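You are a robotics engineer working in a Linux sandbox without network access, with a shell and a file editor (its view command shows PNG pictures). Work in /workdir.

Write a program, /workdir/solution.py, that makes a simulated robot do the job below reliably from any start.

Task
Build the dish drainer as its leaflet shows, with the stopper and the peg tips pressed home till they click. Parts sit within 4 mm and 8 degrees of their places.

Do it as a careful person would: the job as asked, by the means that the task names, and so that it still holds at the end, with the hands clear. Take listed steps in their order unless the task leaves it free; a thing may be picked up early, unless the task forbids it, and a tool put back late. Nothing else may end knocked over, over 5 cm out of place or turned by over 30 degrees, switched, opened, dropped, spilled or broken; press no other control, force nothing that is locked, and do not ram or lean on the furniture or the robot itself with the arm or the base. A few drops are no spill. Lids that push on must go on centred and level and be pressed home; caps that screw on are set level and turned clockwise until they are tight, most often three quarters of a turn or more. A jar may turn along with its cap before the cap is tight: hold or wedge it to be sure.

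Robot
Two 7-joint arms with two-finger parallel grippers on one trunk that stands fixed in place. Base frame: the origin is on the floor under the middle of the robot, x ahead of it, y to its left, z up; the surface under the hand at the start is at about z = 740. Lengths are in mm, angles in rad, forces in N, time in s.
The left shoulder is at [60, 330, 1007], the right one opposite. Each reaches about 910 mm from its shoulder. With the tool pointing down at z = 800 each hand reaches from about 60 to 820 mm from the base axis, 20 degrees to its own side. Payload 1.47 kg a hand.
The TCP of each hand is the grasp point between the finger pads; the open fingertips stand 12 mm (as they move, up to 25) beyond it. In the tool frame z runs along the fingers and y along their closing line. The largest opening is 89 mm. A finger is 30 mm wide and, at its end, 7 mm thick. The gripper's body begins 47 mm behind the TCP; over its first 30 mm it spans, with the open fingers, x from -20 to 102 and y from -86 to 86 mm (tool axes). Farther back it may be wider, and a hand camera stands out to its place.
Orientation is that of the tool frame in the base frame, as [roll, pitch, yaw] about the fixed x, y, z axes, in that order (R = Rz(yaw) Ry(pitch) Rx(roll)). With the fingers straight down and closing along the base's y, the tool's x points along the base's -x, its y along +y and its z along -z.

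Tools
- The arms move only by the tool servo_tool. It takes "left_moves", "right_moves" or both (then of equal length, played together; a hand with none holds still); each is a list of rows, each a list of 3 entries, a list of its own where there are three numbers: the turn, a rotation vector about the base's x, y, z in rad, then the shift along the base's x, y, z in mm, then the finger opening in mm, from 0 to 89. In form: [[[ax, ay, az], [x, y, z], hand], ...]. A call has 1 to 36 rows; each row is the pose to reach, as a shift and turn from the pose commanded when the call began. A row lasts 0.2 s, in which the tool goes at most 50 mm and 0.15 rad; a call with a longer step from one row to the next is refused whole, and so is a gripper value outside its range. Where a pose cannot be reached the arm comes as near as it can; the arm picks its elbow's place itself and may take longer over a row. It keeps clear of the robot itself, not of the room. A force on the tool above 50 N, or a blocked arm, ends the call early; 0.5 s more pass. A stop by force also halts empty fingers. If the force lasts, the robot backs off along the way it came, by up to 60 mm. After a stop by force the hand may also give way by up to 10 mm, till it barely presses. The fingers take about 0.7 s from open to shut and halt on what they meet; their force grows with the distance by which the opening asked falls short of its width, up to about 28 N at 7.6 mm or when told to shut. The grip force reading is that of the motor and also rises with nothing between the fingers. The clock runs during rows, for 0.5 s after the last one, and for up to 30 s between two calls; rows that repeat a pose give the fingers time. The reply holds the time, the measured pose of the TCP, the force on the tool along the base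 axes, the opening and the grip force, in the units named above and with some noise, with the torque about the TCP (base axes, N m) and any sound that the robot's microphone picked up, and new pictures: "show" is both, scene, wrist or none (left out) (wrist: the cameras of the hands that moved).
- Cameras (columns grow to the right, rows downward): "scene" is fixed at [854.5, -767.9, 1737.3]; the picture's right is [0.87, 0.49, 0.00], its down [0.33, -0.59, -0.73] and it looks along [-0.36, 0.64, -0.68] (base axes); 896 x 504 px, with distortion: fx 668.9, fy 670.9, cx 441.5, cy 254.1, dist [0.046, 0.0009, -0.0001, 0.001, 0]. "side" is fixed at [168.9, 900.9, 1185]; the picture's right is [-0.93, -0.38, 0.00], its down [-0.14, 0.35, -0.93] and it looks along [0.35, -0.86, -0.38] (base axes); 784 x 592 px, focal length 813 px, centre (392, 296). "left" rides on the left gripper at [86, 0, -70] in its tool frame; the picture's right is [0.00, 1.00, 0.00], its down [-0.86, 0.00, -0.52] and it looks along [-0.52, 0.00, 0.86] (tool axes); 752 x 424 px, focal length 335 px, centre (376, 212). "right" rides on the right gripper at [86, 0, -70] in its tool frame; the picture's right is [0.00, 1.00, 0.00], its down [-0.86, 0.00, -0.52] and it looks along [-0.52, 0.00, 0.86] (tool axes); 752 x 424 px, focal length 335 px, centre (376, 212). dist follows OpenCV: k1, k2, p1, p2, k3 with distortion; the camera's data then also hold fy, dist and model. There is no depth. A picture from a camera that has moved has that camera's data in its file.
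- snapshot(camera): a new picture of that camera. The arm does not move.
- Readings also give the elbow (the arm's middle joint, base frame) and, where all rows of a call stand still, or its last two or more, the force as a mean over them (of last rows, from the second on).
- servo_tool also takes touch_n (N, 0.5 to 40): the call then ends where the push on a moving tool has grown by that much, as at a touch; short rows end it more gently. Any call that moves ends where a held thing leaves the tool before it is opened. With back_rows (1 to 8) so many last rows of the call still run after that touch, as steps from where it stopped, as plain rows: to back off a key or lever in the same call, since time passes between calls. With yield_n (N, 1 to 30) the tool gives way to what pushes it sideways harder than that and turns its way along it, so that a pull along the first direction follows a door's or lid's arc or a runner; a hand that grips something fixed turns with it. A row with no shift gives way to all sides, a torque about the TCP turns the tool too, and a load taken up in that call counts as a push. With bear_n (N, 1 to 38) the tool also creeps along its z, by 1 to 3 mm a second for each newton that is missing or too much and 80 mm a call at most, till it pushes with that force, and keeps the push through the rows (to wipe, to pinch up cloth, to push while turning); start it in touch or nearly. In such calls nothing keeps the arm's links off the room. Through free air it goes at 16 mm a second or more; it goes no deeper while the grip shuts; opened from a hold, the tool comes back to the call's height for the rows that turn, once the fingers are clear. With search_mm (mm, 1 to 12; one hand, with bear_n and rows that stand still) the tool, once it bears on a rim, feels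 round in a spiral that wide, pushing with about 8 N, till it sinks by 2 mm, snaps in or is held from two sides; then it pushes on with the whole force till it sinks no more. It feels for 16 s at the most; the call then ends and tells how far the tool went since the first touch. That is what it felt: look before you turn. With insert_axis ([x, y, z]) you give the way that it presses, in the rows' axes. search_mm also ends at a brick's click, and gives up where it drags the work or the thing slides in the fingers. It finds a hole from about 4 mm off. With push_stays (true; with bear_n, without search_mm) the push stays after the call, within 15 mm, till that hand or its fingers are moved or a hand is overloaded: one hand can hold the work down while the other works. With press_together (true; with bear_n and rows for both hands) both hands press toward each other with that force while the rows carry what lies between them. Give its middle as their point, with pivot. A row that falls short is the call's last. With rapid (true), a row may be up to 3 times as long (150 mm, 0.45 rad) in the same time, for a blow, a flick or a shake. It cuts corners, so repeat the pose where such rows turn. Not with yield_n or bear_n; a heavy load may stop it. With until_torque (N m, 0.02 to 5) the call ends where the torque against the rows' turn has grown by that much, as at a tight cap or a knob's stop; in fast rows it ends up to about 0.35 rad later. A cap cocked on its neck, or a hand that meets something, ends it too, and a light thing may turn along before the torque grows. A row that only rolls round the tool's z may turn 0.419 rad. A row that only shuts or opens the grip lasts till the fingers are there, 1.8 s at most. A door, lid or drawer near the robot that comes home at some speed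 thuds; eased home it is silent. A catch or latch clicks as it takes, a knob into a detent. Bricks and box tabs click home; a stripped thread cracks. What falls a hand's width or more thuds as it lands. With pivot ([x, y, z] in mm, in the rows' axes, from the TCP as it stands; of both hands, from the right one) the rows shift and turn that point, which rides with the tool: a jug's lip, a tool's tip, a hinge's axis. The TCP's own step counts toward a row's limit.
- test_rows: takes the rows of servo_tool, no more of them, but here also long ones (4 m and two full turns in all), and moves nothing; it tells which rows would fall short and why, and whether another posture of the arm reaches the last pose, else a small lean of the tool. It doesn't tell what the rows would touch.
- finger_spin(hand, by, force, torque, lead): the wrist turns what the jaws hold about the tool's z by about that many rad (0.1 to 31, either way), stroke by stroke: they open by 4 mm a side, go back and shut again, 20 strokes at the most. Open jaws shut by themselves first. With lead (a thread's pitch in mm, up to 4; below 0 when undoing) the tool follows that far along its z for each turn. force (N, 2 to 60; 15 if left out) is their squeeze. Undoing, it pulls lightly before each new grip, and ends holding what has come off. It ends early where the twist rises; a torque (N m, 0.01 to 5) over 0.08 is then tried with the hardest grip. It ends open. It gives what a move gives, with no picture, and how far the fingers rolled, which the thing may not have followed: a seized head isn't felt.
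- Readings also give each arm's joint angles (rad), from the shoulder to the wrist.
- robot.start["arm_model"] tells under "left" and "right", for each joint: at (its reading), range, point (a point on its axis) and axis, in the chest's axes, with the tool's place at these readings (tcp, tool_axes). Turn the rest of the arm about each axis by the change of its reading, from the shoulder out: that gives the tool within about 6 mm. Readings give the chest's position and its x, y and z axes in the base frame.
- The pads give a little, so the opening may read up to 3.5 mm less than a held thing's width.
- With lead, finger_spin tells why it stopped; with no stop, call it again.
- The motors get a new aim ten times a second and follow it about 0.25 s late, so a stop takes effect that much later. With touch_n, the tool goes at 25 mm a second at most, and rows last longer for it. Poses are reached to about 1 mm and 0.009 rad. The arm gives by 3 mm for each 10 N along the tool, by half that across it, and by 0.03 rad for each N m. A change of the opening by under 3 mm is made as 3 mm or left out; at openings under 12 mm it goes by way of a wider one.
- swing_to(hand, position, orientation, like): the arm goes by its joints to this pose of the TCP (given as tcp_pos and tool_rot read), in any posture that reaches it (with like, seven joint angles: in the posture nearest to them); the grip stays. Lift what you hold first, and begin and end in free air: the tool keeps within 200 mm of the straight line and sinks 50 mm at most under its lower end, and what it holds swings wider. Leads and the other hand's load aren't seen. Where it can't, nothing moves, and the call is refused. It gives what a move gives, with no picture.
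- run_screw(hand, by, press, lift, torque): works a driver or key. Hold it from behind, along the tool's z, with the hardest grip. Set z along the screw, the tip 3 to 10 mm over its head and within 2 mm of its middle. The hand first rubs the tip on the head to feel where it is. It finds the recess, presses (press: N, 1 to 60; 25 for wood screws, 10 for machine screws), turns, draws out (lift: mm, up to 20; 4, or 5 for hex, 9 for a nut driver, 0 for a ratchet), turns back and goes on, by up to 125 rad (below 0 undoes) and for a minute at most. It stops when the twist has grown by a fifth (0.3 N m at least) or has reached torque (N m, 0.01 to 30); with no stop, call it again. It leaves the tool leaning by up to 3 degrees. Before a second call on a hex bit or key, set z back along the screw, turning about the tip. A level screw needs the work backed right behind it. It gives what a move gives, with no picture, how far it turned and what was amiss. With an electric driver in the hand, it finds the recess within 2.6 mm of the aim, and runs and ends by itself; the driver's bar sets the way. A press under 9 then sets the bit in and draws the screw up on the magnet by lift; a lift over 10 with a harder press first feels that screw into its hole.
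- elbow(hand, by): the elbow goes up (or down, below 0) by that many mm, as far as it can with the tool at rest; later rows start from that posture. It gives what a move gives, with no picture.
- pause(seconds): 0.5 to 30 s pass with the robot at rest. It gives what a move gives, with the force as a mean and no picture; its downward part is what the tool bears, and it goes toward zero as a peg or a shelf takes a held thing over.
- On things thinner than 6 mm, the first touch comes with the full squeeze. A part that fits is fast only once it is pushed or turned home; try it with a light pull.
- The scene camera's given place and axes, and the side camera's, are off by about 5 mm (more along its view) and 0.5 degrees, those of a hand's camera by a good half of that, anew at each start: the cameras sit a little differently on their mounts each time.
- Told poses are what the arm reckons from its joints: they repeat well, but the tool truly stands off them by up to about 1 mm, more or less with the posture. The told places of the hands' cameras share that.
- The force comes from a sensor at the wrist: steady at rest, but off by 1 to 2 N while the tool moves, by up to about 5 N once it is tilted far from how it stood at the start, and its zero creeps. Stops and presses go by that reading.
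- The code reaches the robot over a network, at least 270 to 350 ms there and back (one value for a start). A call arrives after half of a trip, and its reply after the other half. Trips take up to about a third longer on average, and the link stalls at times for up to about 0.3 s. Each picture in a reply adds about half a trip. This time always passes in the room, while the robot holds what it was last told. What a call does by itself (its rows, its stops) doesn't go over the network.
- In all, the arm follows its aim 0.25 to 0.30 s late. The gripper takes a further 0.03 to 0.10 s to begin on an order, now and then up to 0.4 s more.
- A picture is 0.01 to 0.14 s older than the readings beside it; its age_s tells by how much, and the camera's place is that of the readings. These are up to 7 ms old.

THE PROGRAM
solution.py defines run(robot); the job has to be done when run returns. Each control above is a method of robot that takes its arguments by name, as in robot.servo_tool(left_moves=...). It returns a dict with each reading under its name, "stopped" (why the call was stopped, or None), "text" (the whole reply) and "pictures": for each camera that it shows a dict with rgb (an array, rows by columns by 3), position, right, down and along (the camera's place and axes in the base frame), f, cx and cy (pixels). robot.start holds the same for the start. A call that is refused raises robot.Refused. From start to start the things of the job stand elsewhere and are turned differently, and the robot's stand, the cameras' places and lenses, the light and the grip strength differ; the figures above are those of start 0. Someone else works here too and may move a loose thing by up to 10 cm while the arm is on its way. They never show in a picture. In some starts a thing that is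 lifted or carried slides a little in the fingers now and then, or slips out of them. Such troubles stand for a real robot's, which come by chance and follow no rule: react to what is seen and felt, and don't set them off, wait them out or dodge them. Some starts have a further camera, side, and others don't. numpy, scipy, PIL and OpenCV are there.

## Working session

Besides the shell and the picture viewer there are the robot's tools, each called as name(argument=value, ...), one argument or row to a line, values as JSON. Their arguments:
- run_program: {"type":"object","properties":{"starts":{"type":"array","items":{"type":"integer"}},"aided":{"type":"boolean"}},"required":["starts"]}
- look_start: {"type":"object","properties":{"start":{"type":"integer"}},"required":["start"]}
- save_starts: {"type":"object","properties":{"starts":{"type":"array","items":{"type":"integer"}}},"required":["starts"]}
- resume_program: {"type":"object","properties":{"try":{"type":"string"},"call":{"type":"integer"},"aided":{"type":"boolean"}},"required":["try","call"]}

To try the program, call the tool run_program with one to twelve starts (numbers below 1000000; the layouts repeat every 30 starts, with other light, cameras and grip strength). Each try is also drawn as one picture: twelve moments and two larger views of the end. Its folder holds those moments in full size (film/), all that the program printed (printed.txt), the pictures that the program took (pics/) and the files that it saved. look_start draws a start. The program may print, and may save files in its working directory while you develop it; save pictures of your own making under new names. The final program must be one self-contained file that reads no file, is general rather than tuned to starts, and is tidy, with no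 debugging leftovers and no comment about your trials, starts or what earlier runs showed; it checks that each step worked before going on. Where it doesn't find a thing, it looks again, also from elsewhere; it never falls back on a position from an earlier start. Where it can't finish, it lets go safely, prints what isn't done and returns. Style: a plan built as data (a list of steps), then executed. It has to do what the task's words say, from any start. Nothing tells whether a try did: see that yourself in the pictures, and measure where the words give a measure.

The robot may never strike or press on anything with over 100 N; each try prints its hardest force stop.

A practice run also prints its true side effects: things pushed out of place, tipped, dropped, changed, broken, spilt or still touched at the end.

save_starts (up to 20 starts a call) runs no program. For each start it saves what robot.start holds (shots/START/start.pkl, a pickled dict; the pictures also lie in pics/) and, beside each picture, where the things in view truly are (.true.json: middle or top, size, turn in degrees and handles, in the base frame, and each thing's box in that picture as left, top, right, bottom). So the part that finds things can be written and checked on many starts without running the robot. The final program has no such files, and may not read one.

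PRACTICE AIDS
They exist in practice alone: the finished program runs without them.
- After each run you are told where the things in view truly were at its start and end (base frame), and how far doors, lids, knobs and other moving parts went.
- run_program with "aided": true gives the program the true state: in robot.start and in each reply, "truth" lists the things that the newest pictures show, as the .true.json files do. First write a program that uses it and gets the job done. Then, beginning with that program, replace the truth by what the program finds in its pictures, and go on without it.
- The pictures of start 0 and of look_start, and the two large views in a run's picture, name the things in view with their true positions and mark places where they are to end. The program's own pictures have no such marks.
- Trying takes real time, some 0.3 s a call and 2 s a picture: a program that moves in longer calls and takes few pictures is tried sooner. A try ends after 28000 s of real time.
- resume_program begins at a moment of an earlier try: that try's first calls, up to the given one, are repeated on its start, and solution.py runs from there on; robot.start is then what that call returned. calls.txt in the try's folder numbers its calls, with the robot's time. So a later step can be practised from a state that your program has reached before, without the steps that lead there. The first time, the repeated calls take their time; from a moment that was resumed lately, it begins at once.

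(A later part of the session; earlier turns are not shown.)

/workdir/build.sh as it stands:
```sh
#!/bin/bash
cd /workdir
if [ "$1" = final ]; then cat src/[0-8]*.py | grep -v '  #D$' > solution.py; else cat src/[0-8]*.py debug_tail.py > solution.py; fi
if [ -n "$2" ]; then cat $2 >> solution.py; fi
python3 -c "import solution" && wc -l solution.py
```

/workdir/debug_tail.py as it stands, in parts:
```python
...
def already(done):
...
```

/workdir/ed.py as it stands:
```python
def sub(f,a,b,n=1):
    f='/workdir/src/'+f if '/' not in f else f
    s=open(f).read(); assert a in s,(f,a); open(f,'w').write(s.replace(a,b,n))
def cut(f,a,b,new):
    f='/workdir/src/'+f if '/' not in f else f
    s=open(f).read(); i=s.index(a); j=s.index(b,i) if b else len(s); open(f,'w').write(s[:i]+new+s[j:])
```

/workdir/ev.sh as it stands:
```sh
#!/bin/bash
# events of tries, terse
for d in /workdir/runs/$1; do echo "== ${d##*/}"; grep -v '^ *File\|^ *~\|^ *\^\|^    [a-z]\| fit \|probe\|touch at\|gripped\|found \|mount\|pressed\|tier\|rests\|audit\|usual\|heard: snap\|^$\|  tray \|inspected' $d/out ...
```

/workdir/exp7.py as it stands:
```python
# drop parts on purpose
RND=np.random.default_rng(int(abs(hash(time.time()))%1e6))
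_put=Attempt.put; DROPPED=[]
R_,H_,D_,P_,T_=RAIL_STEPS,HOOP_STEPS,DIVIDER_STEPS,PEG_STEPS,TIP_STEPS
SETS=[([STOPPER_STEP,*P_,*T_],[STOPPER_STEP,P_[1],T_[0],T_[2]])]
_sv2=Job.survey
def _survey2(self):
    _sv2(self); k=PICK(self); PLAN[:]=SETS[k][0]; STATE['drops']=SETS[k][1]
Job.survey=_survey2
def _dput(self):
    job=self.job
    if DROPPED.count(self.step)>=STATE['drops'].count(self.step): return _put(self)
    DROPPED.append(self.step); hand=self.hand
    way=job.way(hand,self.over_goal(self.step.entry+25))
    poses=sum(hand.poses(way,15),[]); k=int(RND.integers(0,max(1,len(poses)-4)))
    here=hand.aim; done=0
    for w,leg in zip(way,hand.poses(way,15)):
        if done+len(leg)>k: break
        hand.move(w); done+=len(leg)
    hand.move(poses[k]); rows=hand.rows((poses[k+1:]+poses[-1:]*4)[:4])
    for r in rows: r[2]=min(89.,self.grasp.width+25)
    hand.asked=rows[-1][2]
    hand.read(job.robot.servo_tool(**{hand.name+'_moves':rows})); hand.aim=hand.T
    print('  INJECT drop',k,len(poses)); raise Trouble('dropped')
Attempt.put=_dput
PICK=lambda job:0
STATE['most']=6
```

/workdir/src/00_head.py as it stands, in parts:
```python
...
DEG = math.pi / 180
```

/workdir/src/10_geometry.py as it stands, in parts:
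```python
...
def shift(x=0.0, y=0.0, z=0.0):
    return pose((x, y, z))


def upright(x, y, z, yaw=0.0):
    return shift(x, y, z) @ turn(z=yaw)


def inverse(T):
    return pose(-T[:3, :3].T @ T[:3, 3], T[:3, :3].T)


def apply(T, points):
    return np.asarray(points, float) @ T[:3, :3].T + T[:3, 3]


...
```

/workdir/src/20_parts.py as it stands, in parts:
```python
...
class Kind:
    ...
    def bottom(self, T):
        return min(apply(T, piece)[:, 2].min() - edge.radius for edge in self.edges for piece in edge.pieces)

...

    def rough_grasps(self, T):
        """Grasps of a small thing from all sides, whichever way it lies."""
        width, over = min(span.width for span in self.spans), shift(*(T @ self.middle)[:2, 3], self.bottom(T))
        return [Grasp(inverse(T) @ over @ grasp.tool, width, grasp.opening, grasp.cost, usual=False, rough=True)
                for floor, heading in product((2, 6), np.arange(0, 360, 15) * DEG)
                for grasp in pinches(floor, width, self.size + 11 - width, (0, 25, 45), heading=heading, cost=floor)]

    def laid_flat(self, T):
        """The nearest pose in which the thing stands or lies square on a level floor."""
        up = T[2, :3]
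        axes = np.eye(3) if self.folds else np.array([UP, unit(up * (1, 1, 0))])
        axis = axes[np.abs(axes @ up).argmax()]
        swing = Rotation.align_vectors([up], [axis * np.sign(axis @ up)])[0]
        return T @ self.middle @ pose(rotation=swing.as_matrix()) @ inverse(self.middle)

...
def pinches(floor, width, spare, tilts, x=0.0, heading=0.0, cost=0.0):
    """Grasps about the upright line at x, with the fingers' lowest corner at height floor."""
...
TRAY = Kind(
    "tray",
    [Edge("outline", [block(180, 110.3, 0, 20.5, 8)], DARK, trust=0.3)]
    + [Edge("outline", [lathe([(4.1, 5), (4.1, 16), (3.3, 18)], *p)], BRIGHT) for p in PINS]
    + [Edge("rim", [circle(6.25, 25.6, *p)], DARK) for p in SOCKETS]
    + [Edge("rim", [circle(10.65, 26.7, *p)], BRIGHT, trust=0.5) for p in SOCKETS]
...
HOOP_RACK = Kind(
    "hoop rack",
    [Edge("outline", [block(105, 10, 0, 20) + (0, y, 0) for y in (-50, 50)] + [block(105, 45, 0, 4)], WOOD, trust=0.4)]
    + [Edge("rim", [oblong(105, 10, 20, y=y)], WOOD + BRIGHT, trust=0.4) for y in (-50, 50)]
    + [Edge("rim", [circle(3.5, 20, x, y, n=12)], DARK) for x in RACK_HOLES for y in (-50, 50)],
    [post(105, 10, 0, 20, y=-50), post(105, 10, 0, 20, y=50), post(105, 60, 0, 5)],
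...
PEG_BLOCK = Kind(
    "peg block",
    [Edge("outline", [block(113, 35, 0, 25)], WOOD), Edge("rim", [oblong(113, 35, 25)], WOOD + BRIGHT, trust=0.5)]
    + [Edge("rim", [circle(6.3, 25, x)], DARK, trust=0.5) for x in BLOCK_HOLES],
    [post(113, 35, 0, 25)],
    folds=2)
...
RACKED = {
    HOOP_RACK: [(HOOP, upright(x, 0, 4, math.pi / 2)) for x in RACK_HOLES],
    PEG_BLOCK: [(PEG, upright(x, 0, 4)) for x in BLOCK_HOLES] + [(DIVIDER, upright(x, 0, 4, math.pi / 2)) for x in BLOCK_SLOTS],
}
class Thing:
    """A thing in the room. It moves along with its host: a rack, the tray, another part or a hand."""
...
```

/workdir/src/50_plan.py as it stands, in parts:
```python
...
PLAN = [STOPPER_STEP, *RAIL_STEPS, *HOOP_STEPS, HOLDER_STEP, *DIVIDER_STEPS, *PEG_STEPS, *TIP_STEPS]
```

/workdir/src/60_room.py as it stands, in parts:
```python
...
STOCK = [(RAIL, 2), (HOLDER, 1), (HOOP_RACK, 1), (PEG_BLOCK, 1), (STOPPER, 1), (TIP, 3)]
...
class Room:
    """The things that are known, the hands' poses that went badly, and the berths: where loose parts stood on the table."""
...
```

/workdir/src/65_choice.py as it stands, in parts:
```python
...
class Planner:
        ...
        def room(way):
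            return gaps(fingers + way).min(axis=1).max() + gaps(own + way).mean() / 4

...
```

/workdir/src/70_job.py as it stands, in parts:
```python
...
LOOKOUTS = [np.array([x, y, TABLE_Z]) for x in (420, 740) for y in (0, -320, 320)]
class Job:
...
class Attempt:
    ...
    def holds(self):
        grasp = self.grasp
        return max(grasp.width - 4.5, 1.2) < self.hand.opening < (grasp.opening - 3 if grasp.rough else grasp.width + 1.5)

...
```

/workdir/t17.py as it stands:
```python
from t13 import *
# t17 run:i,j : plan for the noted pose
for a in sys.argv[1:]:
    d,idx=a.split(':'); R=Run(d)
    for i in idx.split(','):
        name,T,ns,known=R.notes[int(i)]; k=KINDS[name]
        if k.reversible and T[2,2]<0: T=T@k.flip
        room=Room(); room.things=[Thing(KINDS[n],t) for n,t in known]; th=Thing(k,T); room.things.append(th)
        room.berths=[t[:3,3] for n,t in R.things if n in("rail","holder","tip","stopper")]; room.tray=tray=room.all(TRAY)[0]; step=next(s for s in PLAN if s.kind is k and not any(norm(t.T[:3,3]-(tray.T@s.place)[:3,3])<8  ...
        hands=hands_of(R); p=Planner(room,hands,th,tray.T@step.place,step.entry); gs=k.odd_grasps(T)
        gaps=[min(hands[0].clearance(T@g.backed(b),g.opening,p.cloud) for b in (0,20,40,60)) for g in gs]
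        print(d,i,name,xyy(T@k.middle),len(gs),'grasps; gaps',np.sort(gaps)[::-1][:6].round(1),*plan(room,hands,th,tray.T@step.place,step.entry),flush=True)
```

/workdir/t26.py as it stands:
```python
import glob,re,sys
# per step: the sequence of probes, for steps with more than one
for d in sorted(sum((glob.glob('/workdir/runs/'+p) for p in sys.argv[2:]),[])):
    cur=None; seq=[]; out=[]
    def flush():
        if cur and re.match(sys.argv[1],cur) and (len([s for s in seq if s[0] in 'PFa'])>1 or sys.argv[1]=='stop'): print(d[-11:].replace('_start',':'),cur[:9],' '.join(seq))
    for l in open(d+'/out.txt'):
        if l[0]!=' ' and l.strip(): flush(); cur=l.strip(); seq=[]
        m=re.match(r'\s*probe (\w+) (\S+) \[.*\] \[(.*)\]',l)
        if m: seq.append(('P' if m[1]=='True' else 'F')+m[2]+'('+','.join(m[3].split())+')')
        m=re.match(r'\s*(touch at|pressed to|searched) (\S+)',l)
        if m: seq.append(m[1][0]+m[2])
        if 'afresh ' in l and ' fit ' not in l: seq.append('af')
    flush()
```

```bash
cd /workdir && cat > e.py <<'EOF'
from ed import *
f='20_parts.py'
cut(f,'    def rough_grasps','    def laid_flat','''    def rough_grasps(self, T):
        """Grasps of a small thing from all sides, whichever way it lies."""
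        width, outline, grasps = min(span.width for span in self.spans), np.vstack(self.edges[0].pieces), []
        for heading, floor, spare in product(np.arange(0, 360, 15) * DEG, (2, 6), (10, 5)):
            frame = upright(*(T @ self.middle)[:2, 3], self.bottom(T), heading)
            across = apply(inverse(frame) @ T, outline)[:, 1]
            over = inverse(T) @ frame @ shift(y=(across.min() + across.max()) / 2)
            grasps += [replace(grasp, tool=over @ grasp.tool, usual=False, rough=True)
                       for grasp in pinches(floor, width, np.ptp(across) + spare - width, (0, 25, 45), cost=floor + 10 - spare)]
        return grasps

''')
sub('70_job.py','grasp.opening - 3 if grasp.rough','grasp.opening - 2 if grasp.rough')
EOF
python3 e.py && ./build.sh && time python3 t17.py '041*39:11,13'
```

```text
2263 solution.py
041*39 11 tip [ 412.8 -132.4  753.9   34.5   90. ] 128 grasps; gaps [-3.3 -3.3 -3.3 -3.3 -3.3 -3.3] tilt 25 | left odd [-22.   -3.1   6.7 119.3  76.2] cost 38.7 relay [265.9   8.7 752.1 122.4 103.8] 19.6
041*39 13 tip [ 411.6 -145.7  755.1   34.4   90. ] 128 grasps; gaps [-2.  -2.  -2.6 -2.8 -2.8 -2.8] NONE 19.1
real	0m45.986s
user	0m45.148s
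sys	0m0.086s
```

```bash
cd /workdir && cat > exp9.py <<'EOF'
# resume with only the last tip left
STOCK[:]=[(HOOP_RACK,1),(PEG_BLOCK,1)]; RACKED[HOOP_RACK]=[]; RACKED[PEG_BLOCK]=[]; STATE['most']=4
already(PLAN[:-1])
_sv3=Job.survey
def _survey3(self):
    _sv3(self); self.room.berths=[np.array(b) for b in ((267.,9,740),(394.,-414,740),(300.,-88,740),(402.,-225,740))]
Job.survey=_survey3
EOF
./build.sh dbg exp9.py
```

```text
2270 solution.py
```

resume_program(
  try="041_start39",
  call=966,
)

```text
start 39: the program ran to its end; ended at 2100 s after 95 calls; force stops 0; side effects: none; picture: runs/043_start39/film.png
truly, at the start (base frame, mm): bamboo rail middle [333.0, 166.0, 750.0], turned 90.0 degrees; bamboo rail middle [265.0, 9.0, 750.0], turned -85.0 degrees; plate hoop middle [437.0, 303.0, 794.0], turned 4.0 degrees; plate hoop middle [473.0, 305.0, 794.0], turned 4.0 degrees; plate hoop middle [509.0, 308.0, 794.0], turned 4.0 degrees; plate hoop middle [545.0, 310.0, 794.0], turned 4.0 degrees; plate hoop middle [581.0, 312.0, 794.0], turned 4.0 degrees; plate hoop middle [617.0, 314.0, 794.0], turned 4.0 degrees; glass peg middle [476.0, -322.0, 801.0], turned 92.0 degrees; glass peg middle [431.0, -324.0, 801.0], turned 92.0 degrees; glass peg middle [386.0, -326.0, 801.0], turned 92.0 degrees; cream cutlery holder middle [590.0, -232.0, 790.0], turned 93.0 degrees; divider middle [520.0, -321.0, 800.0], turned -88.0 degrees; divider middle [565.0, -319.0, 800.0], turned -88.0 degrees; peg tip middle [345.0, -209.0, 750.0], turned -21.0 degrees; peg tip middle [346.0, -110.0, 750.0], turned 165.0 degrees
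truly, at the end (base frame, mm): bamboo rail middle [452.0, 82.0, 755.0], turned 90.0 degrees; bamboo rail middle [552.0, 82.0, 755.0], turned -90.0 degrees; plate hoop middle [503.0, 154.0, 795.0], turned 90.0 degrees; plate hoop middle [502.0, 126.0, 795.0], turned 90.0 degrees; plate hoop middle [502.0, 97.0, 795.0], turned 90.0 degrees; plate hoop middle [502.0, 68.0, 795.0], turned 90.0 degrees; plate hoop middle [502.0, 39.0, 795.0], turned 90.0 degrees; plate hoop middle [501.0, 10.0, 795.0], turned 90.0 degrees; glass peg middle [430.0, -60.0, 802.0], turned 120.0 degrees; glass peg middle [502.0, -59.0, 802.0], turned 150.0 degrees; glass peg middle [574.0, -60.0, 802.0], turned 147.0 degrees; cream cutlery holder middle [545.0, -125.0, 795.0], turned 90.0 degrees; divider middle [562.0, -125.0, 805.0], turned 90.0 degrees; divider middle [527.0, -126.0, 805.0], turned 90.0 degrees; peg tip middle [574.0, -60.0, 858.0], turned -55.0 degrees; peg tip middle [502.0, -59.0, 858.0], turned -136.0 degrees
 cpu 9.5 calls 92 undone ['stopper i', 'rail 1 on', 'rail 2 on', 'hoop 1 in'] 0 troubles
```

```bash
cd /workdir && cut -c1-200 runs/043_start39/out.txt | tail -20
```

```text
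  mount [0. 0. 0. 0. 0. 0. 0. 0. 0. 0. 0. 0. 0.]
  mount [0. 0. 0. 0. 0. 0. 0. 0. 0. 0. 0. 0. 0.]
Stopped: the tray is nowhere to be seen.
Not done: stopper in the drain; rail 1 on its pins; rail 2 on its pins; hoop 1 in the rails; hoop 2 in the rails; hoop 3 in the rails; hoop 4 in the rails; hoop 5 in the rails; hoop 6 in the rails; cu
cpu 9.5 calls 92
```

```bash
cd /workdir && cat >> exp9.py <<'EOF'
_spot=Room.spot
def spot(self,kind,*a,**k):
    if kind is not TRAY: return _spot(self,kind,*a,**k)
    self.things.append(Thing(TRAY,upright(502,14.7,740,-90*DEG))); return self.things[0]
Room.spot=spot
LOOKOUTS[:]=LOOKOUTS[:2]
EOF
./build.sh dbg exp9.py
```

```text
2276 solution.py
```

resume_program(
  try="041_start39",
  call=966,
)

```text
start 39: the program ran to its end; ended at 3882 s after 854 calls; force stops 0; side effects: dry tip0 is still touched; picture: runs/044_start39/film.png
truly, at the start (base frame, mm): bamboo rail middle [333.0, 166.0, 750.0], turned 90.0 degrees; bamboo rail middle [265.0, 9.0, 750.0], turned -85.0 degrees; plate hoop middle [437.0, 303.0, 794.0], turned 4.0 degrees; plate hoop middle [473.0, 305.0, 794.0], turned 4.0 degrees; plate hoop middle [509.0, 308.0, 794.0], turned 4.0 degrees; plate hoop middle [545.0, 310.0, 794.0], turned 4.0 degrees; plate hoop middle [581.0, 312.0, 794.0], turned 4.0 degrees; plate hoop middle [617.0, 314.0, 794.0], turned 4.0 degrees; glass peg middle [476.0, -322.0, 801.0], turned 92.0 degrees; glass peg middle [431.0, -324.0, 801.0], turned 92.0 degrees; glass peg middle [386.0, -326.0, 801.0], turned 92.0 degrees; cream cutlery holder middle [590.0, -232.0, 790.0], turned 93.0 degrees; divider middle [520.0, -321.0, 800.0], turned -88.0 degrees; divider middle [565.0, -319.0,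 800.0], turned -88.0 degrees; peg tip middle [345.0, -209.0, 750.0], turned -21.0 degrees; peg tip middle [346.0, -110.0, 750.0], turned 165.0 degrees
truly, at the end (base frame, mm): bamboo rail middle [452.0, 82.0, 755.0], turned 90.0 degrees; bamboo rail middle [552.0, 82.0, 755.0], turned -90.0 degrees; plate hoop middle [503.0, 151.0, 795.0], turned 90.0 degrees; plate hoop middle [502.0, 128.0, 795.0], turned 90.0 degrees; plate hoop middle [502.0, 99.0, 795.0], turned 90.0 degrees; plate hoop middle [502.0, 70.0, 795.0], turned 90.0 degrees; plate hoop middle [502.0, 35.0, 795.0], turned 90.0 degrees; plate hoop middle [502.0, 12.0, 795.0], turned 90.0 degrees; glass peg middle [429.0, -61.0, 802.0], turned 114.0 degrees; glass peg middle [495.0, -32.0, 753.0], turned -88.0 degrees; glass peg middle [572.0, -61.0, 862.0], turned 142.0 degrees; cream cutlery holder middle [543.0, -126.0, 795.0], turned 90.0 degrees; divider middle [561.0, -127.0, 805.0], turned 90.0 degrees; divider middle [525.0, -127.0, 805.0], turned 90.0 degrees; peg tip middle [572.0, -61.0, 918.0], turned -59.0 degrees; peg tip middle [551.0, -32.0, 754.0], turned 88.0 degrees
RuntimeError('too many troubles') cpu 320.3 calls 851 undone ['tip 1 on ', 'tip 2 on '] 5 troubles
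```

```bash
cd /workdir && grep -v ' fit \|^ *File\|^ *~' runs/044_start39/out.txt | sed 's/  */ /g' | cut -c1-150 | head -90
```

```text
 found tray [503.3 16.3 739.6 -89.9 0. ]
 found leaflet [684.6 -66.9 739.4 -91.2 0. ]
 found hoop rack [523.8 308.7 739.5 5.2 0. ]
 found peg block [ 477.6 -322.5 739.7 2. 0. ]
 mount [-2. -1.6 0.9 3.5 0.3 2.4 -2.7 0.7 0.3 0.6 0.9 0.1 -0.1]
 mount [ 0.6 -2.4 2.7 4.6 5.3 -0.9 -0.6 1.9 -0.2 -2.5 1.1 -1.3 -0.4]
tip 3 on its peg
 TROUBLE there is no tip that can be taken.
 tray [503.4 16.9 740.1 -89.8 0. ] 0.76 2476
 tier 12 [ 414.2 -130.8 754.5 -52.1 88.2] 0.92 69
 inspected [ 413.8 -131. 756.3 124.4 96.8] 0.81 113 flat 0.8
 FOUND tip [ 413.6 -131.1 755.5 34.8 90. ] None
tip 3 on its peg
 pick left RELAY rough [267. 9. 752.4 122.8 104. ] [-22. -3.1 6.7 119.5 76. ] 39.0 0 pass
 gripped 19.9 [-0.5 0.9 0.1]
 tray [503.2 16.8 740.4 -89.9 0. ] 0.74 2463
 inspected [264. 1.2 749.2 155.6 89.8] 0.93 130 flat 0.93
 FOUND tip [264. 1.2 749.2 155.2 90. ] None
tip 3 on its peg
 pick left RELAY [ 300. -88. 744.9 -126.4 15. ] [-19.7 -7.4 15.6 20.6 105. ] 19.9 -115 pass
 gripped 15.0 [-0.5 0.7 0.1]
 tray [503.3 16.3 739.6 -89.8 0. ] 0.73 2452
 inspected [299.3 -85.1 751.6 -56.6 3.8] 0.79 111 flat 0.75
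 FOUND tip [299. -85.4 752. -56.5 0. ] None
tip 3 on its peg
 pick left usual [ 0. 0. 28. 0. 180.] 0.8 -57 
 gripped 14.7 [-0.5 0.6 -0.1]
 probe True -5.4 [-0.6 0.6 -0.2] [-0.2 0.4]
 touch at 2.7 [-0.7 0.8 1.2] [1.3 1.1]
 #336 heard: snap
 pressed to -2.9 [-1.7 0.7 27.5] snap
 rests [-0.3 -0.4 1.1] [-0.3 -0.2 -0. ] 0.94
 tray [503.4 16.2 739.7 -89.9 0. ] 0.73 2471
 audit stopper i 0.94 68 [-0. -0.4 0.9 0.2 0.3 0. ]
 tier 6 [ 441.1 -126.9 748.7 94.9 144.8] 0.26 82
 tier 16 [ 441.1 -126.9 748.7 94.9 144.8] 0.26 82
 tier 16 [ 438.9 -124. 748. -8.1 152.3] 0.31 80
 tier 16 [ 438.9 -124. 748. -8.1 152.3] 0.31 80
 tier 16 [ 438.9 -124. 748. -8.1 152.3] 0.31 80
 tier 6 [ 440.4 -128. 750. 56.4 136. ] 0.29 75
 tier 16 [ 440.2 -124.1 751.3 137.8 47.2] 0.32 67
 tier 16 [ 440.4 -122.1 755.4 119. 45.7] 0.35 81
 tier 16 [ 440.4 -122.1 755.4 119. 45.7] 0.35 81
 tier 16 [ 440.4 -122.1 755.4 119. 45.7] 0.35 81
 tier 7 [ 440.7 -125.3 757.1 -0.1 4.1] 0.49 71
 tier 16 [ 440.7 -125.3 757.1 -0.1 4.1] 0.49 71
 tier 16 [ 440.5 -124.8 755.6 -0.2 5.6] 0.5 70
 tier 16 [ 440.5 -124.8 755.6 -0.2 5.6] 0.5 70
 tier 16 [ 440.5 -124.8 755.6 -0.2 5.6] 0.5 70
 inspected [ 440.8 -124.4 758.7 -120.2 4. ] 0.86 139 flat 0.84
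 FOUND stopper [ 441. -124.1 758.7 -120.3 0. ] None
 audit rail 1 on 0.88 530 [ 0.7 0.4 0. 0.5 0.2 -0.2]
 audit rail 2 on 0.77 450 [ 0.6 0. 0.2 0.5 -0.1 -0.1]
 audit hoop 1 in 0.89 375 [-0.1 0.5 -0.7 0.2 1.1 0.4]
 audit hoop 2 in 0.91 385 [-0.4 0.7 -0.5 0. 0. 0.1]
 audit hoop 3 in 0.93 410 [-0.2 0.6 -0.4 0. 0.5 0.3]
 audit hoop 4 in 0.92 419 [-0.5 0.3 -0.2 0. -0.2 -0.1]
 audit hoop 5 in 0.94 413 [-0.3 0. -0. 0. 0.1 0.1]
 audit hoop 6 in 0.94 426 [-0.5 0.2 0.1 -0.1 -0.5 -0.3]
 audit cutlery h 0.83 930 [-0.4 0.3 0.8 -0.3 0.1 0.1]
 audit divider 1 0.61 238 [-0.3 -0.5 -1.5 -0.1 0.2 -0. ]
 audit divider 2 0.68 194 [-0.1 -0.7 -0.9 -0. -0.3 0.1]
 audit peg 1 in 0.86 100 [ 0.2 -0.2 -0. 0.5 0.2 -0. ]
 audit peg 2 in 0.93 75 [ 0.2 -0.4 0. 0.3 0.1 0. ]
 audit peg 3 in 0.93 90 [ 0.2 -0.5 0. -0.1 -0.1 -0. ]
 audit tip 1 on 0.85 135 [-0.1 0.6 1. -0.2 0.2 -0. ]
 tier 12 [574.5 -58.5 859. -90. 3.8] 0.61 123
 tier 16 [574.5 -58.5 859. -90. 3.8] 0.61 123
 tier 16 [574.5 -58.5 859. -90. 3.8] 0.61 123
 tier 16 [574.5 -58.5 859. -90. 3.8] 0.61 123
 tier 16 [574.5 -58.5 859. -90. 3.8] 0.61 123
 inspected [ 574.5 -58.3 859.2 -119.8 2. ] 0.77 149 flat 0.76
 FOUND tip [ 574.4 -58.3 859.4 -119.9 0. ] None
 audit tip 2 on 0.92 136 [-0.3 0.7 1.1 0.1 -0.1 0. ]
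 FOUND tip [502.9 -58.2 859.1 -90. 0.5] tray
 audit tip 3 on 0.86 133 [ 0.4 -0.1 0.8 -0.3 0.4 0. ]
stopper in the drain
 pick right usual [ -3.7 0. 39.1 0. 160. ] 2.6 45 
 gripped 13.6 [3.1 1.3 1.6]
 #507 heard: pop
 probe False 0.2 [3.5 2.6 1.6] [-0.2 0.8]
 afresh 0 [-1. -0.5 1.6 0. -0.5 0. ] 0.84 0.86
 probe False -0.3 [3.6 2.5 1.6] [-0.5 -0. ]
 probe False -1.4 [3.3 2.7 1.4] [-1.3 1. ]
 probe False 0.9 [2.9 1.9 1.4] [-0.3 -1.6]
 probe False -0.5 [2.9 1.8 2. ] [-0.6 -0.1]
 probe False 1.0 [2.6 1.8 1.5] [ 0.9 -1.6]
 probe False 0.9 [2.7 1.9 1.7] [1.7 0.4]
 probe False -0.4 [2.8 2.2 1.8] [-0.4 1. ]
 probe False -0.7 [2.3 2. 1.4] [-0.4 1.6]
```

```bash
cd /workdir && grep -v ' fit \|^ *File\|^ *~\|tier' runs/044_start39/out.txt | sed 's/  */ /g' | cut -c1-110 | sed -n '66,150p' | awk '/probe/{printf "%s %s|",$2,$3; next}{print}'; python3 t26.py 'stopper' '04[12]*' | cut -c1-220 | head -14
```

```text
False 1.0|False 0.9|False -0.4|False -0.7|False -0.6|False 1.2|False 1.2|False 0.7|False 1.0|False 0.0|False 0.6| afresh 0 [-1.6 -0.5 2.3 0. -0.6 0. ] 0.82 0.85
False -4.0| touch at 0.7 [2.7 1.2 2.4] [0.2 0.3]
 #584 heard: snap
 pressed to -3.6 [-7. -1.7 29.1] snap
 rests [ 0.5 -0. 0.6] [0.2 0.2 0. ] 0.91
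tip 1 on its peg
 pick right usual [ 0. 0. 28. 0. 180.] 1.4 0 
 gripped 17.8 [2.7 0.8 1.6]
 afresh 0 [-0.9 -0.8 1.8 0. -0.9 -0. ] 0.55 0.78
 afresh 0 [-1. 0. 2.2 -0. -0.9 0. ] 0.48 0.48
 afresh 0 [-0. 0. 0. -0. -0. -0.] 0.46 0.46
False 10.4| afresh 0 [ 0.1 -0.1 -0.5 0. 0.1 0. ] 0.48 0.56
False 10.3| TROUBLE the tip does not go home.
 tray [502.7 15.2 740.1 -90. 0. ] 0.74 2500
 inspected [ 551.8 -30.8 755. -179.2 95.5] 0.73 84 flat 0.7
 FOUND tip [551.9 -30.8 754.9 -91.7 90. ] None
tip 1 on its peg
 pick right usual [ 0. 0. 28. 0. 180.] 0.8 0 
 #703 STOP REFUSED swing_to it found no way there; nothing moved
 #704 TEST right hand would fall short: row 4, 5 (row 4: joint 6 at its end (1 is at the shoulder); short by 8
 TROUBLE the right hand fell short of its aim.
 tray [502.6 15.3 739.6 -90. 0. ] 0.75 2563
 FOUND tip [574.3 -59.3 859. -90.1 1. ] tray
tip 1 on its peg
 pick left usual [ 0. 0. 28. 0. 180.] 1.0 0 
 gripped 17.5 [-0.6 0.8 -0.4]
 afresh 0 [-0.6 0.1 1.6 0. -0.6 0. ] 0.88 0.93
True -4.8| touch at 0.1 [-0.4 0.6 0.3] [0.1 0.9]
 pressed to -5.7 [-0.7 3.4 25. ] 
 pressed to -26.9 [-0.2 2.9 25.1] 
 TROUBLE it is not clear how the tip sits in the fingers.
 tray [502.8 15.1 740.2 -90.1 0. ] 0.68 2478
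 FOUND tip [573.9 -59.2 857.9 -90.1 0.5] tray
tip 1 on its peg
 pick left usual [ 0. 0. 28. 0. 180.] 1.0 0 
 gripped 17.5 [-1. 0.8 -0.6]
 afresh 0 [-0.3 0.2 1. -0. -0.3 0. ] 0.89 0.93
True -5.0| touch at 0.3 [-0.3 0.4 -0.1] [0.4 0.5]
 pressed to -4.4 [-1.2 3.4 26.3] 
 pressed to -23.4 [-0.8 2.8 26.5] 
 TROUBLE it is not clear how the tip sits in the fingers.

cpu 320.3 calls 851
041:39 stopper i F-1.8(0.3,0.3) af
041:43 stopper i F0.8(-0.5,0.5) af F-0.5(-0.6,0.) F-0.7(-0.9,0.8) F-3.0(-0.9,0.) t1.6 p-0.8
041:44 stopper i F-1.2(-0.3,0.4) af F-4.1(0.3,-0.) t0.7 p-2.3
042:43 stopper i F-1.4(-0.3,-0.3) af F-1.2(-0.1,0.2) F-0.3(-0.7,0.7) F-0.7(-1.,-0.) F-1.5(-0.2,-0.8) F-3.8(0.1,-0.7) t0.9 p-2.3
```

```bash
cd /workdir && sed -e 's/^SETS=.*/SETS=[([STOPPER_STEP,HOLDER_STEP,*P_,*T_],[STOPPER_STEP,*T_])]/' -e 's/k=int(RND.integers(0,max(1,len(poses)-4)))/k=int(RND.integers(int(.3*len(poses)),max(int(.3*len(poses))+1,len(poses)-3)))/' -e "s/STATE\['most'\]=6/STATE['most']=4/" exp7.py > exp10.py && cat exp10.py | sed -n '5p;14,16p' && ./build.sh dbg exp10.py
```

```text
SETS=[([STOPPER_STEP,HOLDER_STEP,*P_,*T_],[STOPPER_STEP,*T_])]
    way=job.way(hand,self.over_goal(self.step.entry+25))
    poses=sum(hand.poses(way,15),[]); k=int(RND.integers(int(.3*len(poses)),max(int(.3*len(poses))+1,len(poses)-3)))
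    here=hand.aim; done=0
2290 solution.py
```

run_program(
  starts=[53,54,56,2,9,14],
)

```text
start 53: the program ran to its end; ended at 2041 s after 853 calls; force stops 0; side effects: none; picture: runs/045_start53/film.png
truly, at the start (base frame, mm): bamboo rail middle [468.0, 388.0, 750.0], turned -80.0 degrees; bamboo rail middle [500.0, 71.0, 750.0], turned -94.0 degrees; plate hoop middle [534.0, 446.0, 794.0], turned 2.0 degrees; plate hoop middle [570.0, 448.0, 794.0], turned 2.0 degrees; plate hoop middle [606.0, 449.0, 794.0], turned 2.0 degrees; plate hoop middle [642.0, 451.0, 794.0], turned 2.0 degrees; plate hoop middle [678.0, 452.0, 794.0], turned 2.0 degrees; plate hoop middle [714.0, 454.0, 794.0], turned 2.0 degrees; glass peg middle [692.0, -197.0, 801.0], turned 84.0 degrees; glass peg middle [647.0, -193.0, 801.0], turned 84.0 degrees; glass peg middle [603.0, -189.0, 801.0], turned 84.0 degrees; cream cutlery holder middle [724.0, -100.0, 790.0], turned -86.0 degrees; divider middle [736.0, -202.0, 800.0], turned -96.0 degrees; divider middle [780.0, -206.0, 800.0], turned -96.0 degrees; peg tip middle [494.0, -239.0, 750.0], turned 118.0 degrees; peg tip middle [580.0, -50.0, 750.0], turned 101.0 degrees
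truly, at the end (base frame, mm): bamboo rail middle [468.0, 388.0, 750.0], turned -80.0 degrees; bamboo rail middle [500.0, 71.0, 750.0], turned -94.0 degrees; plate hoop middle [534.0, 446.0, 794.0], turned 2.0 degrees; plate hoop middle [570.0, 448.0, 794.0], turned 2.0 degrees; plate hoop middle [606.0, 449.0, 794.0], turned 2.0 degrees; plate hoop middle [642.0, 451.0, 794.0], turned 2.0 degrees; plate hoop middle [678.0, 452.0, 794.0], turned 2.0 degrees; plate hoop middle [714.0, 454.0, 794.0], turned 2.0 degrees; glass peg middle [580.0, 90.0, 802.0], turned 123.0 degrees; glass peg middle [652.0, 90.0, 802.0], turned 75.0 degrees; glass peg middle [724.0, 90.0, 802.0], turned 62.0 degrees; cream cutlery holder middle [695.0, 24.0, 795.0], turned -90.0 degrees; divider middle [737.0, -202.0, 800.0], turned -96.0 degrees; divider middle [782.0, -206.0, 800.0], turned -96.0 degrees; peg tip middle [724.0, 90.0, 858.0], turned 164.0 degrees; peg tip middle [523.0, 91.0, 750.0], turned 27.0 degrees
RuntimeError('too many troubles') cpu 403.8 calls 853 undone ['tip 2 on ', 'tip 3 on '] 8 troubles

start 54: the program ran to its end; ended at 2196 s after 964 calls; force stops 0; side effects: dry tip0 on the floor; picture: runs/045_start54/film.png
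truly, at the start (base frame, mm): bamboo rail middle [439.0, 325.0, 750.0], turned -106.0 degrees; bamboo rail middle [412.0, -49.0, 750.0], turned -72.0 degrees; plate hoop middle [548.0, 477.0, 794.0], turned -18.0 degrees; plate hoop middle [582.0, 466.0, 794.0], turned -18.0 degrees; plate hoop middle [617.0, 455.0, 794.0], turned -18.0 degrees; plate hoop middle [651.0, 444.0, 794.0], turned -18.0 degrees; plate hoop middle [685.0, 433.0, 794.0], turned -18.0 degrees; plate hoop middle [720.0, 422.0, 794.0], turned -18.0 degrees; glass peg middle [701.0, -181.0, 801.0], turned 87.0 degrees; glass peg middle [656.0, -179.0, 801.0], turned 87.0 degrees; glass peg middle [611.0, -177.0, 801.0], turned 87.0 degrees; cream cutlery holder middle [649.0, -79.0, 790.0], turned -83.0 degrees; divider middle [744.0, -183.0, 800.0], turned -93.0 degrees; divider middle [789.0, -185.0, 800.0], turned -93.0 degrees; peg tip middle [538.0, -55.0, 750.0], turned -46.0 degrees; peg tip middle [503.0, -128.0, 750.0], turned 8.0 degrees
truly, at the end (base frame, mm): bamboo rail middle [439.0, 325.0, 750.0], turned -106.0 degrees; bamboo rail middle [412.0, -49.0, 750.0], turned -72.0 degrees; plate hoop middle [548.0, 477.0, 794.0], turned -18.0 degrees; plate hoop middle [582.0, 466.0, 794.0], turned -18.0 degrees; plate hoop middle [617.0, 455.0, 794.0], turned -18.0 degrees; plate hoop middle [651.0, 444.0, 794.0], turned -18.0 degrees; plate hoop middle [685.0, 433.0, 794.0], turned -18.0 degrees; plate hoop middle [720.0, 422.0, 794.0], turned -18.0 degrees; glass peg middle [530.0, 90.0, 802.0], turned 120.0 degrees; glass peg middle [601.0, 90.0, 802.0], turned 151.0 degrees; glass peg middle [673.0, 90.0, 802.0], turned 92.0 degrees; cream cutlery holder middle [644.0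, 25.0, 795.0], turned -90.0 degrees; divider middle [745.0, -183.0, 800.0], turned -92.0 degrees; divider middle [790.0, -185.0, 800.0], turned -92.0 degrees; peg tip middle [477.0, 145.0, 9.0], turned 9.0 degrees; peg tip middle [673.0, 90.0, 858.0], turned 59.0 degrees
RuntimeError('too many troubles') cpu 350.2 calls 964 undone ['tip 3 on '] 8 troubles

start 56: the program ran to its end; ended at 1425 s after 626 calls; force stops 0; side effects: dry peg0 is still touched; picture: runs/045_start56/film.png
truly, at the start (base frame, mm): bamboo rail middle [461.0, 288.0, 750.0], turned -101.0 degrees; bamboo rail middle [473.0, -54.0, 750.0], turned -81.0 degrees; plate hoop middle [555.0, 385.0, 794.0], turned 7.0 degrees; plate hoop middle [591.0, 390.0, 794.0], turned 7.0 degrees; plate hoop middle [627.0, 395.0, 794.0], turned 7.0 degrees; plate hoop middle [662.0, 399.0, 794.0], turned 7.0 degrees; plate hoop middle [698.0, 404.0, 794.0], turned 7.0 degrees; plate hoop middle [734.0, 408.0, 794.0], turned 7.0 degrees; glass peg middle [657.0, -242.0, 801.0], turned 87.0 degrees; glass peg middle [612.0, -240.0, 801.0], turned 87.0 degrees; glass peg middle [567.0, -238.0, 801.0], turned 87.0 degrees; cream cutlery holder middle [644.0, -126.0, 790.0], turned -108.0 degrees; divider middle [701.0, -244.0, 800.0], turned -93.0 degrees; divider middle [746.0, -246.0, 800.0], turned -93.0 degrees; peg tip middle [468.0, -233.0, 750.0], turned -55.0 degrees; peg tip middle [832.0, -271.0, 750.0], turned -74.0 degrees
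truly, at the end (base frame, mm): bamboo rail middle [461.0, 288.0, 750.0], turned -101.0 degrees; bamboo rail middle [472.0, -53.0, 750.0], turned -81.0 degrees; plate hoop middle [555.0, 385.0, 794.0], turned 7.0 degrees; plate hoop middle [591.0, 390.0, 794.0], turned 7.0 degrees; plate hoop middle [627.0, 395.0, 794.0], turned 7.0 degrees; plate hoop middle [662.0, 399.0, 794.0], turned 7.0 degrees; plate hoop middle [698.0, 404.0, 794.0], turned 7.0 degrees; plate hoop middle [734.0, 408.0, 794.0], turned 7.0 degrees; glass peg middle [582.0, 37.0, 803.0], turned 105.0 degrees; glass peg middle [654.0, 40.0, 802.0], turned 150.0 degrees; glass peg middle [725.0, 40.0, 802.0], turned 90.0 degrees; cream cutlery holder middle [696.0, -25.0, 795.0], turned -90.0 degrees; divider middle [701.0, -244.0, 800.0], turned -93.0 degrees; divider middle [746.0, -246.0, 800.0], turned -93.0 degrees; peg tip middle [556.0, 42.0, 755.0], turned -52.0 degrees; peg tip middle [832.0, -271.0, 750.0], turned -74.0 degrees
RuntimeError('too many troubles') cpu 175.2 calls 626 undone ['tip 1 on ', 'tip 2 on ', 'tip 3 on '] 7 troubles

start 2: the program ran to its end; ended at 1383 s after 671 calls; force stops 0; side effects: none; picture: runs/045_start2/film.png
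truly, at the start (base frame, mm): bamboo rail middle [323.0, 164.0, 750.0], turned -78.0 degrees; bamboo rail middle [357.0, -245.0, 750.0], turned -179.0 degrees; plate hoop middle [453.0, 264.0, 794.0], turned -8.0 degrees; plate hoop middle [489.0, 259.0, 794.0], turned -8.0 degrees; plate hoop middle [525.0, 254.0, 794.0], turned -8.0 degrees; plate hoop middle [560.0, 249.0, 794.0], turned -8.0 degrees; plate hoop middle [596.0, 244.0, 794.0], turned -8.0 degrees; plate hoop middle [632.0, 239.0, 794.0], turned -8.0 degrees; glass peg middle [510.0, -365.0, 801.0], turned 89.0 degrees; glass peg middle [465.0, -364.0, 801.0], turned 89.0 degrees; glass peg middle [420.0, -363.0, 801.0], turned 89.0 degrees; cream cutlery holder middle [600.0, -275.0, 790.0], turned -88.0 degrees; divider middle [554.0, -366.0, 800.0], turned -91.0 degrees; divider middle [599.0, -368.0, 800.0], turned -91.0 degrees; peg tip middle [316.0, -167.0, 750.0], turned -88.0 degrees; peg tip middle [345.0, -413.0, 750.0], turned -132.0 degrees
truly, at the end (base frame, mm): bamboo rail middle [323.0, 164.0, 750.0], turned -78.0 degrees; bamboo rail middle [357.0, -245.0, 750.0], turned -179.0 degrees; plate hoop middle [453.0, 264.0, 794.0], turned -8.0 degrees; plate hoop middle [489.0, 259.0, 794.0], turned -8.0 degrees; plate hoop middle [525.0, 254.0, 794.0], turned -8.0 degrees; plate hoop middle [560.0, 249.0, 794.0], turned -8.0 degrees; plate hoop middle [596.0, 244.0, 794.0], turned -8.0 degrees; plate hoop middle [632.0, 239.0, 794.0], turned -8.0 degrees; glass peg middle [430.0, -110.0, 802.0], turned 121.0 degrees; glass peg middle [502.0, -110.0, 802.0], turned 150.0 degrees; glass peg middle [574.0, -110.0, 802.0], turned 167.0 degrees; cream cutlery holder middle [545.0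, -176.0, 795.0], turned -90.0 degrees; divider middle [555.0, -366.0, 800.0], turned -91.0 degrees; divider middle [600.0, -368.0, 800.0], turned -91.0 degrees; peg tip middle [430.0, -110.0, 858.0], turned -180.0 degrees; peg tip middle [574.0, -110.0, 858.0], turned -121.0 degrees
 cpu 125.8 calls 671 undone [] 4 troubles

start 9: the program ran to its end; ended at 1871 s after 770 calls; force stops 0; side effects: none; picture: runs/045_start9/film.png
truly, at the start (base frame, mm): bamboo rail middle [333.0, 166.0, 750.0], turned 90.0 degrees; bamboo rail middle [265.0, 9.0, 750.0], turned -85.0 degrees; plate hoop middle [437.0, 303.0, 794.0], turned 4.0 degrees; plate hoop middle [473.0, 305.0, 794.0], turned 4.0 degrees; plate hoop middle [509.0, 308.0, 794.0], turned 4.0 degrees; plate hoop middle [545.0, 310.0, 794.0], turned 4.0 degrees; plate hoop middle [581.0, 312.0, 794.0], turned 4.0 degrees; plate hoop middle [617.0, 314.0, 794.0], turned 4.0 degrees; glass peg middle [476.0, -322.0, 801.0], turned 92.0 degrees; glass peg middle [431.0, -324.0, 801.0], turned 92.0 degrees; glass peg middle [386.0, -326.0, 801.0], turned 92.0 degrees; cream cutlery holder middle [590.0, -232.0, 790.0], turned 93.0 degrees; divider middle [520.0, -321.0, 800.0], turned -88.0 degrees; divider middle [565.0, -319.0, 800.0], turned -88.0 degrees; peg tip middle [345.0, -209.0, 750.0], turned -21.0 degrees; peg tip middle [346.0, -110.0, 750.0], turned 165.0 degrees
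truly, at the end (base frame, mm): bamboo rail middle [333.0, 166.0, 750.0], turned 90.0 degrees; bamboo rail middle [265.0, 9.0, 750.0], turned -85.0 degrees; plate hoop middle [437.0, 303.0, 794.0], turned 4.0 degrees; plate hoop middle [473.0, 305.0, 794.0], turned 4.0 degrees; plate hoop middle [509.0, 308.0, 794.0], turned 4.0 degrees; plate hoop middle [545.0, 310.0, 794.0], turned 4.0 degrees; plate hoop middle [581.0, 312.0, 794.0], turned 4.0 degrees; plate hoop middle [617.0, 314.0, 794.0], turned 4.0 degrees; glass peg middle [430.0, -60.0, 802.0], turned 120.0 degrees; glass peg middle [502.0, -60.0, 802.0], turned 153.0 degrees; glass peg middle [574.0, -60.0, 802.0], turned 151.0 degrees; cream cutlery holder middle [545.0, -126.0, 795.0], turned 90.0 degrees; divider middle [521.0, -321.0, 800.0], turned -88.0 degrees; divider middle [566.0, -319.0, 800.0], turned -88.0 degrees; peg tip middle [472.0, -58.0, 755.0], turned -32.0 degrees; peg tip middle [574.0, -60.0, 858.0], turned 106.0 degrees
RuntimeError('too many troubles') cpu 361.4 calls 770 undone ['tip 3 on '] 8 troubles

start 14: the program ran to its end; ended at 1843 s after 828 calls; force stops 0; side effects: dry tip0 is still touched; picture: runs/045_start14/film.png
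truly, at the start (base frame, mm): bamboo rail middle [258.0, 177.0, 750.0], turned -100.0 degrees; bamboo rail middle [261.0, -70.0, 750.0], turned -115.0 degrees; plate hoop middle [372.0, 276.0, 794.0], turned 5.0 degrees; plate hoop middle [408.0, 279.0, 794.0], turned 5.0 degrees; plate hoop middle [444.0, 282.0, 794.0], turned 5.0 degrees; plate hoop middle [480.0, 285.0, 794.0], turned 5.0 degrees; plate hoop middle [516.0, 288.0, 794.0], turned 5.0 degrees; plate hoop middle [552.0, 291.0, 794.0], turned 5.0 degrees; glass peg middle [406.0, -346.0, 801.0], turned 81.0 degrees; glass peg middle [361.0, -339.0, 801.0], turned 81.0 degrees; glass peg middle [317.0, -332.0, 801.0], turned 81.0 degrees; cream cutlery holder middle [474.0, -238.0, 790.0], turned -103.0 degrees; divider middle [449.0, -352.0, 800.0], turned -99.0 degrees; divider middle [494.0, -359.0, 800.0], turned -99.0 degrees; peg tip middle [241.0, -279.0, 750.0], turned -138.0 degrees; peg tip middle [624.0, -191.0, 750.0], turned 58.0 degrees
truly, at the end (base frame, mm): bamboo rail middle [258.0, 177.0, 750.0], turned -100.0 degrees; bamboo rail middle [261.0, -70.0, 750.0], turned -115.0 degrees; plate hoop middle [372.0, 276.0, 794.0], turned 5.0 degrees; plate hoop middle [408.0, 279.0, 794.0], turned 5.0 degrees; plate hoop middle [444.0, 282.0, 794.0], turned 5.0 degrees; plate hoop middle [480.0, 285.0, 794.0], turned 5.0 degrees; plate hoop middle [516.0, 288.0, 794.0], turned 5.0 degrees; plate hoop middle [552.0, 291.0, 794.0], turned 5.0 degrees; glass peg middle [380.0, -60.0, 802.0], turned 135.0 degrees; glass peg middle [452.0, -60.0, 802.0], turned 163.0 degrees; glass peg middle [524.0, -60.0, 802.0], turned 149.0 degrees; cream cutlery holder middle [495.0, -125.0, 795.0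], turned -90.0 degrees; divider middle [450.0, -352.0, 800.0], turned -99.0 degrees; divider middle [495.0, -359.0, 800.0], turned -99.0 degrees; peg tip middle [87.0, -233.0, 749.0], turned -49.0 degrees; peg tip middle [524.0, -60.0, 858.0], turned 43.0 degrees
 cpu 214.9 calls 828 undone ['tip 3 on '] 4 troubles
```

```bash
cd /workdir; ./ev.sh '045*' 62 2300 | sed 's/INJECT drop/DROP/g; s/ None//g; s/TROUBLE/T:/g'; grep -h 'found tray' runs/045*/out.txt
```

```text
== 045_start14
stopper| DROP 7 13| | FOUND stopper [ 359.7 -126.6 756.2 -119.7 112.7]|stopper| pick right PUSH [ 1. 19. 0.] [ -12.9 -32.5 -24.5 -104.5 67.3]| FOUND stopper [ 360.1 -126.1 756.6 -146.1 112. ]|stopper| pick left RELAY rough [ 337.6 -239.4 760.4 176.9 133.6] [ -18| FOUND stopper [ 340.6 -236.1 751.3 -140.9 113.7]|stopper| pick left RELAY [ 337.6 -239.4 748.7 -70.7 60. ] [ -22. -1.3 | #330 TEST right hand  joint 3, 5 at its end | #331 TEST right hand  joint 3, 5, 7 at its end | #332 TEST right hand  joint 3, 5, 7 at its end | #333 TEST right hand  joint 3, 5 at its end | FOUND stopper [ 335.9 -234.9 752.4 0. 0. ]|stopper|cutlery holder| af|pe1|pe2|pe3|ti1| #576 heard: thud| DROP 27 49| | #638 TEST right hand  the arm would meet the robot's body| #643 TEST right hand  the arm would meet the robot's body| #644 TEST right hand  the arm would meet the robot's body| #645 TEST right hand  the arm would meet the robot's body| FOUND tip [ 87.3 -231.6 748.9 -46.6 90. ]|ti1|ti2| #686 heard: thud| DROP 29 64| | FOUND tip [ 427.6 -199.6 751.6 -88.4 0. ]|ti2|ti3| pick left RELAY [ 337.6 -239.4 742.5 157.7 15. ] [ -18.5 -1. | T: the left hand fell short of its aim.| #822 TEST right hand  the arm would meet the robot's body| #825 STOP REFUSED servo_tool row 1 steps farther than a row c|Stopped: row 1 steps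 farther than a row can; nothing moved.|Not done: tip 3|cpu 214.9 calls 828|

== 045_start2
stopper| DROP 12 24| | FOUND stopper [ 351.1 -183. 753.1 89.2 0. ]|stopper|cutlery holder|pe1|pe2|pe3|ti1| #282 heard: thud| DROP 23 56| | FOUND tip [ 528.7 -268.9 751.3 0.1 0. ]|ti1|ti2| #380 heard: thud| DROP 15 43| | FOUND tip [ 420.9 -267.3 749.7 -179.1 90. ]|ti2|ti3| pick right RELAY [ 325.1 -304.1 742.5 179.2 15. ] [ -21.2 -2.| FOUND tip [ 325. -304. 751. -88.8 0. ]|ti3| #562 heard: thud| DROP 15 28| | FOUND tip [ 340.8 -192.7 750.2 180. 0. ]|ti3|The dish drainer is built.|cpu 125.8 calls 671|

== 045_start53
stopper| DROP 13 20| | FOUND stopper [544.2 24.8 764.8 179.9 180. ]|stopper| pick left RELAY rough [ 424.9 -42.8 760.8 -135.7 135. ] [ 0. | FOUND stopper [414.7 -32.5 752.9 60.1 0. ]|stopper|cutlery holder|pe1|pe2|pe3|ti1| #372 heard: thud| DROP 28 40| | FOUND tip [600. 89.5 755.4 0.5 180. ]|ti1| af|ti2| #479 heard: thud| DROP 25 43| | FOUND tip [524. 92.8 750.9 120. 114.5]|ti2| pick left PUSH [ 6. -18. 0.] [-18.1 -3. -33.3 94.5 65.5] 65.4| FOUND tip [523.6 91.3 750.3 98.5 122.1]|ti2| T: there is no tip that can be taken.| FOUND tip [523.8 91.1 750.4 92. 122.4]|ti2| T: there is no tip that can be taken.| FOUND tip [523.7 91.2 750.6 91.9 122.2]|ti2| T: there is no tip that can be taken.| FOUND tip [523.7 91.2 750.5 91.8 121.5]|ti3| T: there is no tip that can be taken.| FOUND tip [523.8 91.1 749.9 98.5 121.9]|ti3| T: there is no tip that can be taken.|cpu 403.8 calls 853|

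== 045_start54
stopper| T: the stopper is not where it was.| FOUND stopper [ 517.4 -204.9 752.8 29.2 0. ]|stopper| DROP 21 30| | FOUND stopper [535. -28.7 753.1 -29. 0. ]|stopper| af| af|cutlery holder|pe1|pe2|pe3|ti1| #425 heard: thud| DROP 21 49| | FOUND tip [447.7 -29.2 748.8 -77. 90. ]|ti1|ti2| #529 heard: thud, thud| DROP 23 42| | T: the tip is nowhere to be seen.|ti2| pick right RELAY [ 502.7 -127.7 742.5 -152.3 15. ] [-21.3 1.1| FOUND tip [ 503. -126.8 750.7 0.1 0. ]|ti2|ti3| T: there is no tip that can be taken.| T: the tip is nowhere to be seen.|ti3| T: there is no tip that can be taken.|cpu 350.2 calls 964|

== 045_start56
stopper| DROP 14 37| | FOUND stopper [ 487.4 -152. 772.3 -119.7 0. ]|stopper|cutlery holder|pe1|pe2|pe3|ti1| #279 heard: thud| DROP 28 44| | FOUND tip [555.1 43.3 755.9 120.7 0. ]|ti1| T: the fingers met something.| FOUND tip [554.8 43.3 755.6 -0.1 0. ]|ti1| T: the fingers met something.| FOUND tip [554.9 43.4 756. -15.1 0. ]|ti1| T: the fingers met something.| FOUND tip [555.2 43.4 755.7 120.4 0. ]|ti1| T: the fingers met something.| FOUND tip [556.3 42.2 755.1 120.6 0. ]|ti1| T: the fingers met something.|cpu 175.2 calls 626|

== 045_start9
stopper| #88 heard: thud| DROP 19 40| | FOUND stopper [ 416.6 -269.1 751.7 57.9 0. ]|stopper|cutlery holder|pe1|pe2|pe3|ti1| T: the tip is not where it was.| FOUND tip [ 304.7 -119.4 750.4 29.9 0. ]|ti1| #356 heard: thud| DROP 21 30| | FOUND tip [ 471.4 -58.3 756.1 -179.9 0. ]|ti1|ti2| #461 heard: thud| DROP 10 34| | FOUND tip [ 367.1 -205.7 750.2 -89.4 0. ]|ti2|ti3| T: there is no tip that can be taken.| FOUND tip [ 471.6 -58.3 755.1 -120.3 0. ]|ti3| T: there is no tip that can be taken.| FOUND tip [ 471.6 -58.1 755.4 -120.3 0. ]|ti3| T: there is no tip that can be taken.| FOUND tip [ 471.7 -58.2 755.8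 -120.3 0. ]|ti3| T: there is no tip that can be taken.|cpu 361.4 calls 770|

  found tray [452.6  15.6 740.3 -89.8   0.1]
  found tray [501.7 -34.9 740.3 -89.9   0. ]
  found tray [652.3 165.2 740.2 -90.    0.1]
  found tray [601.6 165.  739.5 -90.    0.1]
  found tray [652.  115.3 740.2 -90.    0. ]
  found tray [502.   15.  739.3 -90.    0.1]
```

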